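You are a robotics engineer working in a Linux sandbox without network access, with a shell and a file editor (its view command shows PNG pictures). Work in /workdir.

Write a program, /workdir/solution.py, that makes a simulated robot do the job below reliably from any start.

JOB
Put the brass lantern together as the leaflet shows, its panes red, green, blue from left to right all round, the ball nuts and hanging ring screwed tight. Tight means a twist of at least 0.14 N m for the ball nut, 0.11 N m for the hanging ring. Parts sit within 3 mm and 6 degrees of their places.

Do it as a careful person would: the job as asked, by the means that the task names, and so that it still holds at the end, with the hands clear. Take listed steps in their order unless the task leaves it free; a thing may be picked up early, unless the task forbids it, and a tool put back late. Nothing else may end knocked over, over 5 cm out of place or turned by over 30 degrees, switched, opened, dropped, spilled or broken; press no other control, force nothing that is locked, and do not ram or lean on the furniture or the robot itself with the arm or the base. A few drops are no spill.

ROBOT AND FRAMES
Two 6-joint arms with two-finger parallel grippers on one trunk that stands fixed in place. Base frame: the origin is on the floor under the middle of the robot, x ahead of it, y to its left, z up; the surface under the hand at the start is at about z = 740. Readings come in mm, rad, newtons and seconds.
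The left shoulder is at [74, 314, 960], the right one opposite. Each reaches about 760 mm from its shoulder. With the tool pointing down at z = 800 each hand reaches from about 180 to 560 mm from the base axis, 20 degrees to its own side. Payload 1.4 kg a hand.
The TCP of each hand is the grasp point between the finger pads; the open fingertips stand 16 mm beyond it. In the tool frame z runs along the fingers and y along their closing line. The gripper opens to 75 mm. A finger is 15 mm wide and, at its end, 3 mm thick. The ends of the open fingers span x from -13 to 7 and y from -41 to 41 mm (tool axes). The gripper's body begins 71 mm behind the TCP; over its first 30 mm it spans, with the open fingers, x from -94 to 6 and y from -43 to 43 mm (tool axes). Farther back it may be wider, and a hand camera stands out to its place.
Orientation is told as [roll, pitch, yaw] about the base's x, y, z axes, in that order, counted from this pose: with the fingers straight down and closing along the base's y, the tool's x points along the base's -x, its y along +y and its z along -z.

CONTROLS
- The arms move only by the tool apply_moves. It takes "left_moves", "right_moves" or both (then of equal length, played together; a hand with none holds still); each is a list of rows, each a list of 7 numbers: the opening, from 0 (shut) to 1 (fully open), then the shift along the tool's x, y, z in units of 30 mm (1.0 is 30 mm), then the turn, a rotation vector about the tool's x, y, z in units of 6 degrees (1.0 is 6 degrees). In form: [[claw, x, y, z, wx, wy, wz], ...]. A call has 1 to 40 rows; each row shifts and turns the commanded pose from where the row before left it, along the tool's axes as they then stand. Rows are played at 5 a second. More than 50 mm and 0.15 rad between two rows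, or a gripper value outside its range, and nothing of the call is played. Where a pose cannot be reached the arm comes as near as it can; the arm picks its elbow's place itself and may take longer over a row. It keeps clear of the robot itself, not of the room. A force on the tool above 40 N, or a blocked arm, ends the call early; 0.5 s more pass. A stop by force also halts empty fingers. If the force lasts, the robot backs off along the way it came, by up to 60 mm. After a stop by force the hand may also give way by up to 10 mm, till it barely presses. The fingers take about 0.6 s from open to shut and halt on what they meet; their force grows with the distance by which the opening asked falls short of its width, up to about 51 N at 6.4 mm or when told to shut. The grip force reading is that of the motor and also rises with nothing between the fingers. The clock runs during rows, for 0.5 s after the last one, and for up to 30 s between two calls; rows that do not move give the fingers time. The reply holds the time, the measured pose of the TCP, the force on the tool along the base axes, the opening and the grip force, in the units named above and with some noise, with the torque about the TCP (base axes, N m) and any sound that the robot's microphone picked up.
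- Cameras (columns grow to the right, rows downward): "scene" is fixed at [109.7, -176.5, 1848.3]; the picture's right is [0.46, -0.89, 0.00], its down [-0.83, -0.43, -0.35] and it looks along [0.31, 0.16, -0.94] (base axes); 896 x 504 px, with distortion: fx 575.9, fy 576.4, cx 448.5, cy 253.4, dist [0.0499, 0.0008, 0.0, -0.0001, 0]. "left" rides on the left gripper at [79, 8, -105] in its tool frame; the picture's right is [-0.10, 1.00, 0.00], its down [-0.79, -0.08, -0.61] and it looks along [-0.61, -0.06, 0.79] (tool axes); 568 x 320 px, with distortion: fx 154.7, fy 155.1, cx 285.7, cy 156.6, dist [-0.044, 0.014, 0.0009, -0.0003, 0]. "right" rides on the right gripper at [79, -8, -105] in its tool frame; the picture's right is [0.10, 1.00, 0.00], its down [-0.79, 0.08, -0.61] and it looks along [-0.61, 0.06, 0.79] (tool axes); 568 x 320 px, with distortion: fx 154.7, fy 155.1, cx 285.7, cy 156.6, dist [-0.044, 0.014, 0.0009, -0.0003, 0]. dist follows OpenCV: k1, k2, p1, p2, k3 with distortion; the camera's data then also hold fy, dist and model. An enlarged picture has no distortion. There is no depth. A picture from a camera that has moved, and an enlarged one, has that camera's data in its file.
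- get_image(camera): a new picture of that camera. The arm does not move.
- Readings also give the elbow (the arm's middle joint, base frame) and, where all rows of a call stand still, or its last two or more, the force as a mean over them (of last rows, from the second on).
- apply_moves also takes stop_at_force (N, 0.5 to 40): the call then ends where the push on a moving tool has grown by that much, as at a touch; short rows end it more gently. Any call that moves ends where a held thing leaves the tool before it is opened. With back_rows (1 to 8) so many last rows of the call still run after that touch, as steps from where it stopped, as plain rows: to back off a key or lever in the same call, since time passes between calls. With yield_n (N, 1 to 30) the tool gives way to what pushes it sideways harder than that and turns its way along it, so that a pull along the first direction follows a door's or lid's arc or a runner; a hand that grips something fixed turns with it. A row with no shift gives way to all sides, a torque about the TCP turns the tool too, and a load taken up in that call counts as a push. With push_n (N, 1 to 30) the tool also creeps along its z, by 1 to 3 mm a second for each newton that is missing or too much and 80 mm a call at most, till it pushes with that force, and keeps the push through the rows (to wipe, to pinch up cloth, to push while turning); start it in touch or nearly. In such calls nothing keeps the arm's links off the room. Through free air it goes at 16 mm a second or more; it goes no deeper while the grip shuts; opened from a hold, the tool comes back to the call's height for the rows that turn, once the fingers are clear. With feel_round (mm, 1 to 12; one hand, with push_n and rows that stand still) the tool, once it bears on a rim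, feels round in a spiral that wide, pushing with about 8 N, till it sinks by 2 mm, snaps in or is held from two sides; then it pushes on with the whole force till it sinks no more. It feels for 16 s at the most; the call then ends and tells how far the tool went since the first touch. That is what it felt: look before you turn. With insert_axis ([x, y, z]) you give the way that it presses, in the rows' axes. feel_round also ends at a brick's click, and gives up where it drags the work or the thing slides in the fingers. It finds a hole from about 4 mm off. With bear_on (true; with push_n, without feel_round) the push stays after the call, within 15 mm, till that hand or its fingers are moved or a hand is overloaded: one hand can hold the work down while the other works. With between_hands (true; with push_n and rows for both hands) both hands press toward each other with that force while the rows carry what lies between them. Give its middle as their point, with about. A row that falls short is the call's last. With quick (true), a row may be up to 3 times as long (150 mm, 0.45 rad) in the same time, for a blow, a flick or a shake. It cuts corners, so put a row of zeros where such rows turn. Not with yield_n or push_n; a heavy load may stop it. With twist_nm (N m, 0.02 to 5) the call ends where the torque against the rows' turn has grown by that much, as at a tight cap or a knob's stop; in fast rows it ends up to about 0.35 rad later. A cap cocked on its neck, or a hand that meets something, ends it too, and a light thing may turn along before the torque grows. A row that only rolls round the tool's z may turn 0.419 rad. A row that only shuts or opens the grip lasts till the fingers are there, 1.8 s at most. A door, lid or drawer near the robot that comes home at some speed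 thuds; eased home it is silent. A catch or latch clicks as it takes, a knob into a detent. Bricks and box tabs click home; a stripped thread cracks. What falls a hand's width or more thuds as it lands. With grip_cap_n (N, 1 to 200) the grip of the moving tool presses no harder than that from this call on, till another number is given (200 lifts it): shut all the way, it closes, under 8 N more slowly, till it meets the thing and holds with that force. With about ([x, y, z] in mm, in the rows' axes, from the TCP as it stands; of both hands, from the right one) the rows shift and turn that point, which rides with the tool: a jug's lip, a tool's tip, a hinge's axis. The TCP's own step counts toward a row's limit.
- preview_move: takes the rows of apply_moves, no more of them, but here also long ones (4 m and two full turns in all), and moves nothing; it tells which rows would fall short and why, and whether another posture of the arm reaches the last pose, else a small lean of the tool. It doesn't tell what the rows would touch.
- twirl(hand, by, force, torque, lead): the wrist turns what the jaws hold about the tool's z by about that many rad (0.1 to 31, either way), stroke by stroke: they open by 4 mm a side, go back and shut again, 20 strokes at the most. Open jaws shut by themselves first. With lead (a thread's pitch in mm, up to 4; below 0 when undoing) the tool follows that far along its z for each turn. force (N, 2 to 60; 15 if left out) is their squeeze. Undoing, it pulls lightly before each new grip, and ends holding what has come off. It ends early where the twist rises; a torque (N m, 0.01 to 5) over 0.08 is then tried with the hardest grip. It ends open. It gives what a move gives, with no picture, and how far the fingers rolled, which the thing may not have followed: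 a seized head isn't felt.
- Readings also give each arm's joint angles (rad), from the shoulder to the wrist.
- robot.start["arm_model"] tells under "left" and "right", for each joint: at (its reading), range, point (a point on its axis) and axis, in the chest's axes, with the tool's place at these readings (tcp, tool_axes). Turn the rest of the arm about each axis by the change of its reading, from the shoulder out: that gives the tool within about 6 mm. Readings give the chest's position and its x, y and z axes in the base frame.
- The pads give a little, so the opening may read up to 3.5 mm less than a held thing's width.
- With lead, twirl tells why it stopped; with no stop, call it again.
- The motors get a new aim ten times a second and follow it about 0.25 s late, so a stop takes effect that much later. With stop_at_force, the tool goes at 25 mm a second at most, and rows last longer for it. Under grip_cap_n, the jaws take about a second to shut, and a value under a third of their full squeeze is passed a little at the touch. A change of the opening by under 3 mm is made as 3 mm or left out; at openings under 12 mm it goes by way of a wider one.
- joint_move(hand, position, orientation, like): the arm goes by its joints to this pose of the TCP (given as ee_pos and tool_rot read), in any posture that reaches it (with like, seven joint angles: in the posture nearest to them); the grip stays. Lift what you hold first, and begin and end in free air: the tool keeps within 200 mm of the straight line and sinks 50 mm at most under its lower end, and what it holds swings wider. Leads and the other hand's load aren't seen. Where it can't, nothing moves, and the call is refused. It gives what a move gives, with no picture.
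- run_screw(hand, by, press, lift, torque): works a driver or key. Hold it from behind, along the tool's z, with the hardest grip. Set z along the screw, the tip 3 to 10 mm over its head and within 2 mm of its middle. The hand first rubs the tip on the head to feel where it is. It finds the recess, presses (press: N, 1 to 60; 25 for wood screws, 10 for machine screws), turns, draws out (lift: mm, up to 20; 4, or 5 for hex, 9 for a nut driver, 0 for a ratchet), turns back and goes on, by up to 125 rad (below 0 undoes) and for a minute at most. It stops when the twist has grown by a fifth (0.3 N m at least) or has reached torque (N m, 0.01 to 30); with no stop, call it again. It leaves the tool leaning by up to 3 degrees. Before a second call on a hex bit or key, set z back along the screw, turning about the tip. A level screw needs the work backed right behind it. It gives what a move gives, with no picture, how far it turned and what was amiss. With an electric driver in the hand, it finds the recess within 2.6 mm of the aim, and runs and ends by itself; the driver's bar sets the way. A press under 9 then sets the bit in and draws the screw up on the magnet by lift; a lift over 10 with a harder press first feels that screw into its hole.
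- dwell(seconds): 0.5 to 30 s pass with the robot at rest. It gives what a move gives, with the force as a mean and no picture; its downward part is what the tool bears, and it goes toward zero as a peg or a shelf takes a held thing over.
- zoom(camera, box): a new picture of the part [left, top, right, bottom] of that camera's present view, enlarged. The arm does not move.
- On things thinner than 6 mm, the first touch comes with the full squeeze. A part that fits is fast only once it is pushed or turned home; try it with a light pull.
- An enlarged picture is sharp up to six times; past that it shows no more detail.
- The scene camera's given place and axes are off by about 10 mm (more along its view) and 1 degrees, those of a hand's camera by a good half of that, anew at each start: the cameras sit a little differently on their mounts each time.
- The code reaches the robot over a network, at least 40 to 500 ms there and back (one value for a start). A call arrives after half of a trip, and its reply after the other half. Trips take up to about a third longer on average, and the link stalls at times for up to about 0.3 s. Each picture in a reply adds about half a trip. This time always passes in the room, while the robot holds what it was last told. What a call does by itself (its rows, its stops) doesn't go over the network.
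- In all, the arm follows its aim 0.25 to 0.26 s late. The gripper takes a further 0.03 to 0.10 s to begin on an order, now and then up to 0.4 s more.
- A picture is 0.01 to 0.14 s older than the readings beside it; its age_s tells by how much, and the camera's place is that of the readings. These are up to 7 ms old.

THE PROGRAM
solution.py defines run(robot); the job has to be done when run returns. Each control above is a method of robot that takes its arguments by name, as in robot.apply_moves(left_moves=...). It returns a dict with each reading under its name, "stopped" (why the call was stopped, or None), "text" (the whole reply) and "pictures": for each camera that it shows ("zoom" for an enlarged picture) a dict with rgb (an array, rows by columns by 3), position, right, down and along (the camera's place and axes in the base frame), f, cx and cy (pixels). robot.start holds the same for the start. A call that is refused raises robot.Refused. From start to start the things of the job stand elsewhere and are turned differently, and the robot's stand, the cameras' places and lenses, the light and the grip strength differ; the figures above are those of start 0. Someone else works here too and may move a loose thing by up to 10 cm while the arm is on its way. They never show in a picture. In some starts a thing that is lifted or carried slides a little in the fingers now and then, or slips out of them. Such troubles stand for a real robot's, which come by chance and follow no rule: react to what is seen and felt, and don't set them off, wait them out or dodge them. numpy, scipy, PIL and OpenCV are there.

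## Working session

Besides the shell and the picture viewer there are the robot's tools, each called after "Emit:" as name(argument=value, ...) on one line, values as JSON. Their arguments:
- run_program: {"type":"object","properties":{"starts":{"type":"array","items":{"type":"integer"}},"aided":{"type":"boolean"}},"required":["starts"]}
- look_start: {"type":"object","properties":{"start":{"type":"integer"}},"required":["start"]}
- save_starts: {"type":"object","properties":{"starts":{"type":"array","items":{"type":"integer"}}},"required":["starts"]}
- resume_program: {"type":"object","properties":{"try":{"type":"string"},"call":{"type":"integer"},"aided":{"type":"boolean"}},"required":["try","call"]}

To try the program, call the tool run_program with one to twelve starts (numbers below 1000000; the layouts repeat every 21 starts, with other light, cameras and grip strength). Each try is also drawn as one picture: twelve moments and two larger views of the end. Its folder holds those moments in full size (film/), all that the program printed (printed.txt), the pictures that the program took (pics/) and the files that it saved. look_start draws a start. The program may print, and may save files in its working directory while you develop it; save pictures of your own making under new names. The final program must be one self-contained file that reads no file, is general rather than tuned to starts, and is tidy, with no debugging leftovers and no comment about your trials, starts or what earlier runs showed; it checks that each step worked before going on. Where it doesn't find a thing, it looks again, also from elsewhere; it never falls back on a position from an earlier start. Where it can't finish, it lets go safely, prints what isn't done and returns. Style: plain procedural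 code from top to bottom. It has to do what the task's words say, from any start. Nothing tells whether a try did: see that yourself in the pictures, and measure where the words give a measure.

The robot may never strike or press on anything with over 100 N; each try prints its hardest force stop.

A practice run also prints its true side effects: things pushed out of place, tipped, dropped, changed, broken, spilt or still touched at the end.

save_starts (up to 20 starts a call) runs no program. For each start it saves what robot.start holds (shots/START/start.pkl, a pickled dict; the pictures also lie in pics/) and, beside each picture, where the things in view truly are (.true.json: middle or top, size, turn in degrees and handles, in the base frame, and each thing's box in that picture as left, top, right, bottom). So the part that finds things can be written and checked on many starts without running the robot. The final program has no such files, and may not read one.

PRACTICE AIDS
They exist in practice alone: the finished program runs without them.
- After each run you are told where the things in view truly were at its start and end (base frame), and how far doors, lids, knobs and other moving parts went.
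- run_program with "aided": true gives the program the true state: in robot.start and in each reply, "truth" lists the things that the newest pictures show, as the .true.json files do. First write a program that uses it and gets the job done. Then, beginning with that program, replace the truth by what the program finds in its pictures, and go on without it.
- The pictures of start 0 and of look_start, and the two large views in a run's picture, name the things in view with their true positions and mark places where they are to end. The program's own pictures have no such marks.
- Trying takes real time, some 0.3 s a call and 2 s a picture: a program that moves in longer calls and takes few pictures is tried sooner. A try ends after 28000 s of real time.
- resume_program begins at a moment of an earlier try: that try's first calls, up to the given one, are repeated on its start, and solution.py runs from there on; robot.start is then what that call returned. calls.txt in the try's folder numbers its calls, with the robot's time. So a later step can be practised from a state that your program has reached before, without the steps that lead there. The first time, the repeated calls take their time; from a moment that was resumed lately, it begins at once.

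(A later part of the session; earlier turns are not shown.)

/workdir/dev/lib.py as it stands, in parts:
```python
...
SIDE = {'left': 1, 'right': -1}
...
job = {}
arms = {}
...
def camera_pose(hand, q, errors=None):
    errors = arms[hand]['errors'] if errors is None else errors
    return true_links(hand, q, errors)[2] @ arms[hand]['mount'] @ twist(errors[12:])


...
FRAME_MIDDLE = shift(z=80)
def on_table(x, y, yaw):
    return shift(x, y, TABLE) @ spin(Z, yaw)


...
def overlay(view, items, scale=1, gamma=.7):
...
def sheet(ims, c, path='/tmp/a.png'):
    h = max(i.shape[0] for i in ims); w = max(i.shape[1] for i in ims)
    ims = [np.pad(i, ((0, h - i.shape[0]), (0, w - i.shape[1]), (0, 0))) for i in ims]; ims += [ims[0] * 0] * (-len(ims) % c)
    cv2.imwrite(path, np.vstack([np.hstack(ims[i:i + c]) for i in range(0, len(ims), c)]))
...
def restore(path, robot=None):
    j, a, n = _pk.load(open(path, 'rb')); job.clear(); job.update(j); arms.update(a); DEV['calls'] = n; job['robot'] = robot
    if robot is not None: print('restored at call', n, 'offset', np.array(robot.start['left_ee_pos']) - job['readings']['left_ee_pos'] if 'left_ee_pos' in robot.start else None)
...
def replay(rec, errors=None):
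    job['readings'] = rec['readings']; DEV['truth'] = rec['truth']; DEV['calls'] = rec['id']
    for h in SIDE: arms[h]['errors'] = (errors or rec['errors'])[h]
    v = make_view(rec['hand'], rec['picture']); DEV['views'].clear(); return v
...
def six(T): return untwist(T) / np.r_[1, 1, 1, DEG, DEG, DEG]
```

Emit:
run_program(starts=[2,10], aided=true)

```text
start 2: the program ran to its end; ended at 100 s after 48 calls; force stops 0; side effects: none; picture: runs/008_start2/film.png
truly, at the start (base frame, mm): lantern frame middle [530.0, -70.0, 818.0], turned -90.0 degrees; lantern pane middle [455.0, 260.0, 803.0], turned -90.0 degrees; lantern pane middle [455.0, 175.0, 803.0], turned -90.0 degrees; lantern pane middle [535.0, 260.0, 803.0], turned -90.0 degrees; lantern pane middle [455.0, 90.0, 803.0], turned -90.0 degrees; lantern pane middle [535.0, 175.0, 803.0], turned -90.0 degrees; lantern pane middle [535.0, 90.0, 803.0], turned -90.0 degrees; candle cup middle [454.0, -217.0, 760.0], turned -89.0 degrees; lantern candle middle [540.0, -215.0, 780.0], turned -89.0 degrees; crown plate middle [502.0, -484.0, 760.0], turned -89.0 degrees; lantern dome middle [499.0, -323.0, 795.0], turned -59.0 degrees; ball nut middle [468.0, 341.0, 759.0], turned -87.0 degrees; ball nut middle [423.0, 367.0, 759.0], turned -90.0 degrees; ball nut middle [602.0, 335.0, 751.0], turned 26.0 degrees; hanging ring middle [569.0, 378.0, 755.0], turned 145.0 degrees; lantern parts board middle [500.0, -376.0, 748.0], turned -89.0 degrees
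truly, at the end (base frame, mm): lantern frame middle [530.0, -70.0, 818.0], turned -90.0 degrees; lantern pane middle [455.0, 260.0, 803.0], turned -90.0 degrees; lantern pane middle [455.0, 175.0, 803.0], turned -90.0 degrees; lantern pane middle [535.0, 260.0, 803.0], turned -90.0 degrees; lantern pane middle [455.0, 90.0, 803.0], turned -90.0 degrees; lantern pane middle [535.0, 175.0, 803.0], turned -90.0 degrees; lantern pane middle [535.0, 90.0, 803.0], turned -90.0 degrees; candle cup middle [454.0, -217.0, 760.0], turned -89.0 degrees; lantern candle middle [540.0, -215.0, 780.0], turned -89.0 degrees; crown plate middle [502.0, -484.0, 760.0], turned -89.0 degrees; lantern dome middle [499.0, -323.0, 795.0], turned -59.0 degrees; ball nut middle [468.0, 341.0, 759.0], turned -87.0 degrees; ball nut middle [423.0, 367.0, 759.0], turned -90.0 degrees; ball nut middle [602.0, 335.0, 751.0], turned 26.0 degrees; hanging ring middle [569.0, 378.0, 755.0], turned 145.0 degrees; lantern parts board middle [500.0, -376.0, 748.0], turned -89.0 degrees
truly, parts that move: water pump slides from 0 (shut) to 24 (open) mm: -0 at the start, -0 to -0 on the way, -0 at the end
{'left': array([0.25, 0.35], dtype=float32), 'right': array([0.22, 0.32], dtype=float32)}
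[2 3s r4 c1] frame left [546.4 -72.  757.2] tilt 3.4 yaw 31.2
[4 6s r6 c1] frame left [540.6 -85.9 759.8] tilt 2.2 yaw 31.4
[6 11s r11 c1] frame left [524.5 -81.3 752.1] tilt 2.2 yaw 29.8
[8 15s r14 c1] frame left [513.8 -80.1 739.6] tilt 1.7 yaw 31.8
[10 21s r19 c2] frame left [512.7 -73.7 739.8] tilt 1.9 yaw 28.9
[12 25s r22 c2] frame left [511.3 -72.  739.5] tilt 0.5 yaw 29.6
[14 29s r26 c2] frame left [511.7 -68.5 740.4] tilt 0.1 yaw 30.1
[16 33s r29 c3] frame left [511.7 -71.3 739.2] tilt 0.1 yaw 29.6
[16 33s r29 c3] left [ 0.    0.87  0.08  4.42 -1.23 -0.54 -0.    0.   -4.63  0.08 -1.08 -0.    2.87 -3.18  1.89 -0.64 -0.35 -0.27] [512.3 -71.7 740. ] tilt 0.0 yaw 30.0 [512.3 -71.7 740. ] tilt 0.0 yaw 30.0
[27 53s r44 c3] frame right [523.  -85.2 737.9] tilt 2.2 yaw 29.0
[29 57s r48 c4] frame right [527.7 -67.1 741.9] tilt 0.4 yaw 30.7
[31 61s r51 c4] frame right [525.4 -59.5 740.2] tilt 0.2 yaw 30.9
[33 67s r56 c5] frame right [525.3 -63.4 739.5] tilt 0.2 yaw 31.5
[35 72s r60 c5] frame right [528.  -62.6 739.9] tilt 0.0 yaw 31.0
[37 76s r64 c6] frame right [527.9 -64.1 740.9] tilt 0.1 yaw 30.9
[39 84s r70 c6] frame right [526.5 -64.1 739.9] tilt 0.3 yaw 31.1
[39 84s r71 c7] right [ 0.67  0.16  0.02 -2.45 -0.6  -0.42 -9.69 -1.71  0.75 -0.01 -0.2   0.03  3.34 -3.94  7.13  0.13  0.18 -0.01] [527.7 -63.  740. ] tilt 0.0 yaw 30.9 [527.7 -63.  740. ] tilt 0.0 yaw 30.9
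[48 100s r83 c7] checkpoint survey

start 10: the program ran to its end; ended at 85 s after 48 calls; force stops 0; side effects: none; picture: runs/008_start10/film.png
truly, at the start (base frame, mm): lantern frame middle [519.0, -67.0, 818.0], turned -21.0 degrees; lantern pane middle [505.0, 260.0, 803.0], turned -90.0 degrees; lantern pane middle [505.0, 175.0, 803.0], turned -90.0 degrees; lantern pane middle [585.0, 260.0, 803.0], turned -90.0 degrees; lantern pane middle [505.0, 90.0, 803.0], turned -90.0 degrees; lantern pane middle [585.0, 175.0, 803.0], turned -90.0 degrees; lantern pane middle [585.0, 90.0, 803.0], turned -90.0 degrees; candle cup middle [492.0, -230.0, 760.0], turned -89.0 degrees; lantern candle middle [604.0, -334.0, 780.0], turned 122.0 degrees; crown plate middle [537.0, -498.0, 760.0], turned -90.0 degrees; lantern dome middle [493.0, -316.0, 795.0], turned -175.0 degrees; ball nut middle [487.0, 342.0, 759.0], turned 17.0 degrees; ball nut middle [500.0, 385.0, 762.0], turned -90.0 degrees; ball nut middle [575.0, 330.0, 762.0], turned -90.0 degrees; hanging ring middle [554.0, 366.0, 756.0], turned 17.0 degrees; pane rack board middle [545.0, 230.0, 754.0], turned -90.0 degrees
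truly, at the end (base frame, mm): lantern frame middle [519.0, -67.0, 818.0], turned -21.0 degrees; lantern pane middle [505.0, 260.0, 803.0], turned -90.0 degrees; lantern pane middle [505.0, 175.0, 803.0], turned -90.0 degrees; lantern pane middle [585.0, 260.0, 803.0], turned -90.0 degrees; lantern pane middle [505.0, 90.0, 803.0], turned -90.0 degrees; lantern pane middle [585.0, 175.0, 803.0], turned -90.0 degrees; lantern pane middle [585.0, 90.0, 803.0], turned -90.0 degrees; candle cup middle [492.0, -230.0, 760.0], turned -89.0 degrees; lantern candle middle [604.0, -334.0, 780.0], turned 122.0 degrees; crown plate middle [537.0, -498.0, 760.0], turned -90.0 degrees; lantern dome middle [493.0, -316.0, 795.0], turned -175.0 degrees; ball nut middle [487.0, 342.0, 759.0], turned 17.0 degrees; ball nut middle [500.0, 385.0, 762.0], turned -90.0 degrees; ball nut middle [575.0, 330.0, 762.0], turned -90.0 degrees; hanging ring middle [554.0, 366.0, 756.0], turned 17.0 degrees; lantern parts board middle [536.0, -390.0, 748.0], turned -89.0 degrees
truly, parts that move: water pump slides from 0 (shut) to 24 (open) mm: -0 at the start, -0 to -0 on the way, -0 at the end
{'left': array([0.21, 0.33], dtype=float32), 'right': array([0.23, 0.32], dtype=float32)}
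[2 2s r2 c1] frame left [538.5 -84.5 765.5] tilt 4.2 yaw 38.0
[4 4s r4 c1] frame left [530.5 -82.9 760.1] tilt 4.2 yaw 37.7
[6 8s r9 c1] frame left [507.8 -56.  734. ] tilt 0.8 yaw 38.3
[8 15s r15 c2] frame left [516.4 -66.1 743.3] tilt 0.7 yaw 39.3
[10 18s r18 c2] frame left [507.3 -66.9 740. ] tilt 0.1 yaw 38.8
[12 24s r22 c2] frame left [505.9 -65.4 740.7] tilt 0.3 yaw 39.0
[14 26s r24 c2] frame left [507.2 -64.3 740. ] tilt 0.1 yaw 39.2
[16 30s r27 c3] frame left [503.5 -64.7 738.5] tilt 0.3 yaw 39.0
[16 30s r28 c3] left [ 0.01  0.78  0.13  3.68  1.37  1.29 -0.   -0.   -2.04  0.49 -0.84 -0.   -3.97 -4.5  -0.93  0.2  -0.21 -0.24] [506.8 -63.9 740. ] tilt 0.0 yaw 39.1 [506.8 -63.9 740. ] tilt 0.0 yaw 99.1
[27 45s r39 c3] frame right [517.2 -50.  739.4] tilt 2.1 yaw 39.3
[29 48s r42 c4] frame right [512.3 -61.8 742.6] tilt 0.6 yaw 39.6
[31 51s r46 c4] frame right [508.8 -64.7 739.8] tilt 0.5 yaw 39.1
[33 55s r50 c5] frame right [508.9 -68.8 737.3] tilt 0.7 yaw 39.2
[35 60s r53 c6] frame right [509.6 -63.1 740.2] tilt 0.4 yaw 39.2
[37 66s r58 c6] frame right [511.8 -68.3 742.5] tilt 0.4 yaw 39.0
[39 72s r63 c6] frame right [510.1 -69.7 740.2] tilt 0.5 yaw 38.7
[39 72s r63 c7] right [ 0.67  0.83  0.53  0.12  1.84 -0.21 -4.18  1.54  3.63  0.01 -0.56  0.03 -3.56 -0.34 -4.55 -0.45 -0.07  0.01] [511.2 -65.3 740. ] tilt 0.0 yaw 39.1 [511.2 -65.3 740. ] tilt 0.0 yaw 99.1
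[48 85s r75 c7] checkpoint survey
```

```bash
cd /workdir/dev; cat > t9.py <<'EOF'
from lib import *
import sys,glob
for d in sys.argv[1:]:
    restore(d+'/cp_survey.pkl')
    for h in SIDE:
        for q,seen,st in job['sightings'][h]:
            print(h,q,six(inv(on_table(*job['places'][st])@FRAME_MIDDLE)@camera_pose(h,q)@seen@FRAME_MIDDLE))
sheet([cv2.imread(f) for f in sorted(glob.glob(d+'/v*.jpg'))][:15],3)
EOF
rm -f /tmp/a.png; python3 t9.py ../runs/008_start2 ../runs/008_start10
```

```text
left [ 0.68  0.75  0.81  0.99  1.26 -0.16] [ 0.2  -2.84  0.07  2.35  0.05  0.1 ]
left [ 0.31  0.12  2.2  -0.3   1.14  1.32] [ 0.35 -0.16  0.21  0.02 -0.18 -0.12]
left [1.01 0.54 1.36 0.53 2.4  1.42] [-0.29  0.07 -0.2   0.    0.09  0.17]
left [ 1.03  0.38  1.75  0.04  2.23 -0.95] [-1.26  0.38  0.83 -0.2  -0.02  0.03]
left [ 0.67  0.28  1.56  0.91  1.35 -1.67] [ 0.05 -0.14 -0.45  0.06  0.23 -0.11]
left [ 1.22  0.79  0.79  1.01  2.53 -0.46] [ 0.71  1.39  0.17 -0.11 -0.03  0.2 ]
left [ 0.42  0.26  1.98 -0.19  0.92 -1.25] [-0.02  0.15 -0.5  -0.06 -0.05 -0.34]
right [ 0.51  0.29  1.59  0.66  1.56 -0.03] [ 0.57 -0.23 -0.5  -0.03 -0.07 -0.32]
right [ 0.35  0.78  0.77  1.32  1.23 -0.81] [-0.33 -0.22 -0.06  0.21 -0.03 -0.09]
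right [0.93 0.68 1.04 1.38 2.51 0.51] [0.31 0.07 0.56 0.09 0.04 0.01]
right [-0.11  0.18  2.1  -0.01  0.54  0.76] [ 0.03  0.35 -0.36 -0.14 -0.03  0.19]
right [0.16 0.84 0.83 1.33 1.24 1.49] [ 0.5   0.65 -0.16 -0.    0.03  0.02]
right [-0.19  0.59  1.35  0.92  0.51  0.21] [-0.5  -0.89  0.44  0.04  0.01 -0.04]
right [ 0.79  0.31  1.5   1.28  1.95 -1.85] [-0.56  0.19  0.1  -0.15  0.06  0.19]
left [0.54 0.79 0.74 1.18 1.68 0.63] [ 0.63 -1.27  0.55 -0.03 -0.19  0.17]
left [ 0.26  0.04  2.31 -0.35  1.07  1.33] [0.39 0.26 0.27 0.1  0.06 0.05]
left [ 0.11  0.22  1.94  0.12  0.52 -1.81] [ 1.42  0.15 -0.45  0.02 -0.01 -0.07]
left [ 0.5   0.53  1.16  1.15  1.01 -1.48] [-0.6  -0.45 -0.22  0.14 -0.04 -0.08]
left [0.3  0.57 1.43 0.37 0.67 0.72] [-0.14  0.31  0.49 -0.22  0.04 -0.04]
left [0.5  0.13 1.84 0.36 1.47 0.66] [-0.07 -0.23  0.29 -0.07  0.04  0.06]
left [0.51 0.29 1.42 1.12 1.45 1.53] [-2.26  1.18 -1.07  0.05  0.17 -0.07]
right [ 0.53  0.3   1.58  0.68  1.58 -0.02] [ 1.62  1.12 -0.17  0.14 -0.07  0.05]
right [ 0.32  0.88  0.6   1.43  0.99 -0.13] [ 0.84  0.41 -0.01  0.19 -0.33  0.03]
right [-0.02  0.26  1.68  0.97  0.56 -1.08] [ 0.48 -0.69 -0.42 -0.04  0.04 -0.01]
right [-0.14  0.13  2.14 -0.01  0.48  0.69] [-1.1  -1.01 -0.2  -0.24  0.18  0.01]
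right [-0.13  0.44  1.36  1.15  0.93  1.59] [ 0.37  0.72 -0.5   0.15  0.06  0.13]
right [0.97 0.82 0.9  1.38 2.54 0.56] [-0.84  0.37  1.07 -0.05 -0.05 -0.05]
right [ 0.9   0.67  1.13  1.46  1.89 -1.42] [-1.41 -1.06  0.36 -0.14  0.11 -0.18]
```

View /tmp/a.png

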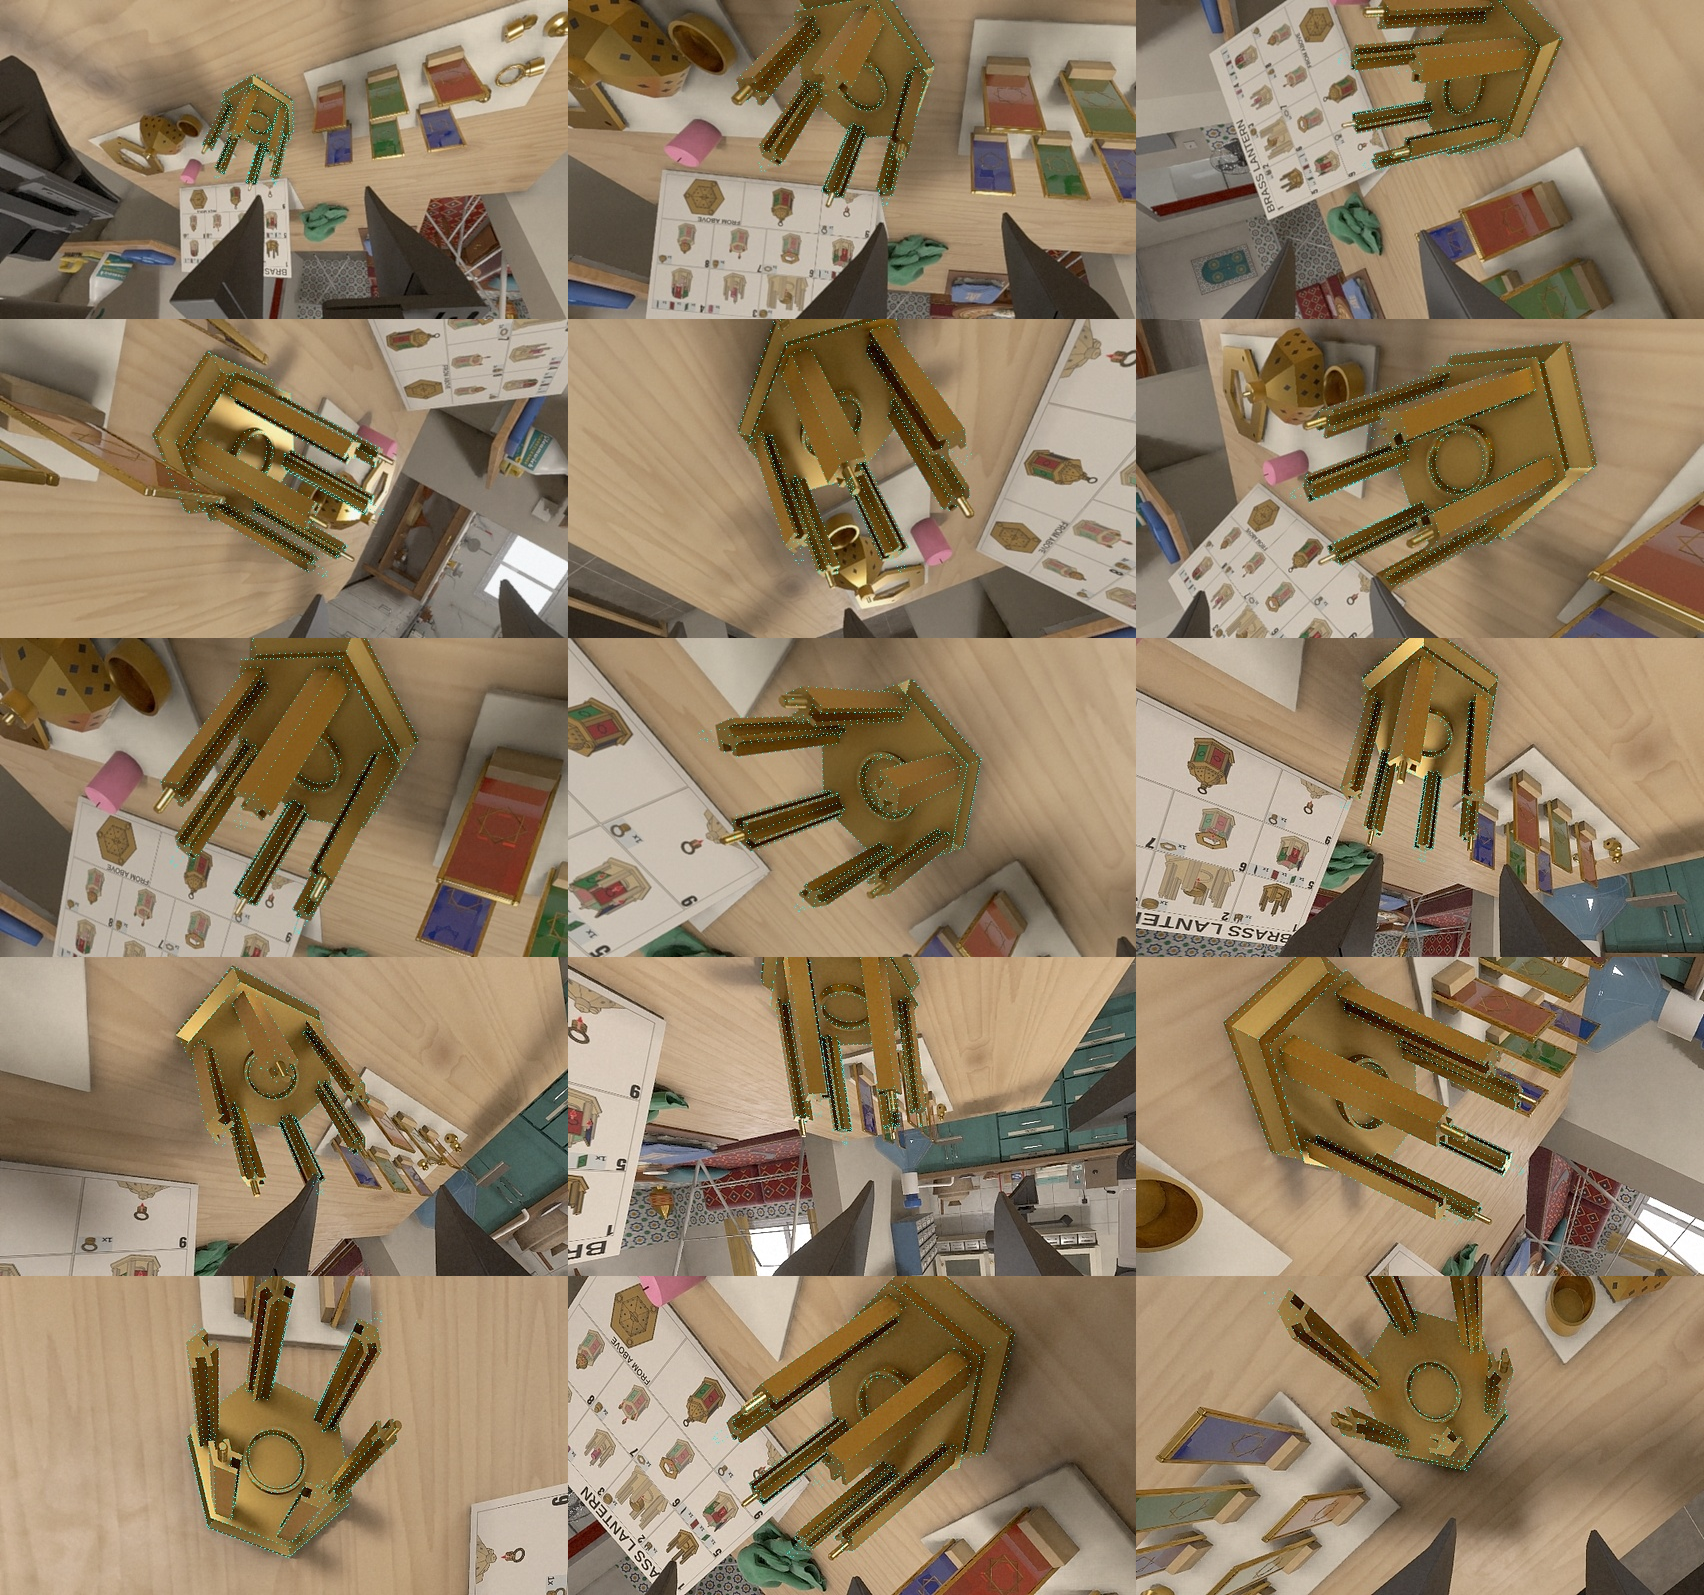

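```bash
cd /workdir/dev; cat > t10.py <<'EOF'
from lib import *
import sys,pickle
ims=[]
for d in sys.argv[1:]:
    restore(d+'/cp_survey.pkl');E={h:arms[h]['errors'] for h in SIDE};V=pickle.load(open(d+'/views.pkl','rb'))
    for r in V[8:11]+V[-4:-2]:
        v=replay(r,E);t=v['tints']
        ims+=[overlay(v,[]),np.dstack([(v['masks']['brass']+.5)*255]*2+[(np.maximum(v['masks']['brass'],v['masks']['pink'])+.5)*255]).astype(np.uint8),np.clip(np.dstack([-t[...,1]*150,-t[...,0]*200,t[...,0]*200]),0,255).astype(np.uint8)]
sheet(ims,3)
EOF
rm -f /tmp/a.png; python3 t10.py ../runs/008_start10
```

```text
(no output)
```

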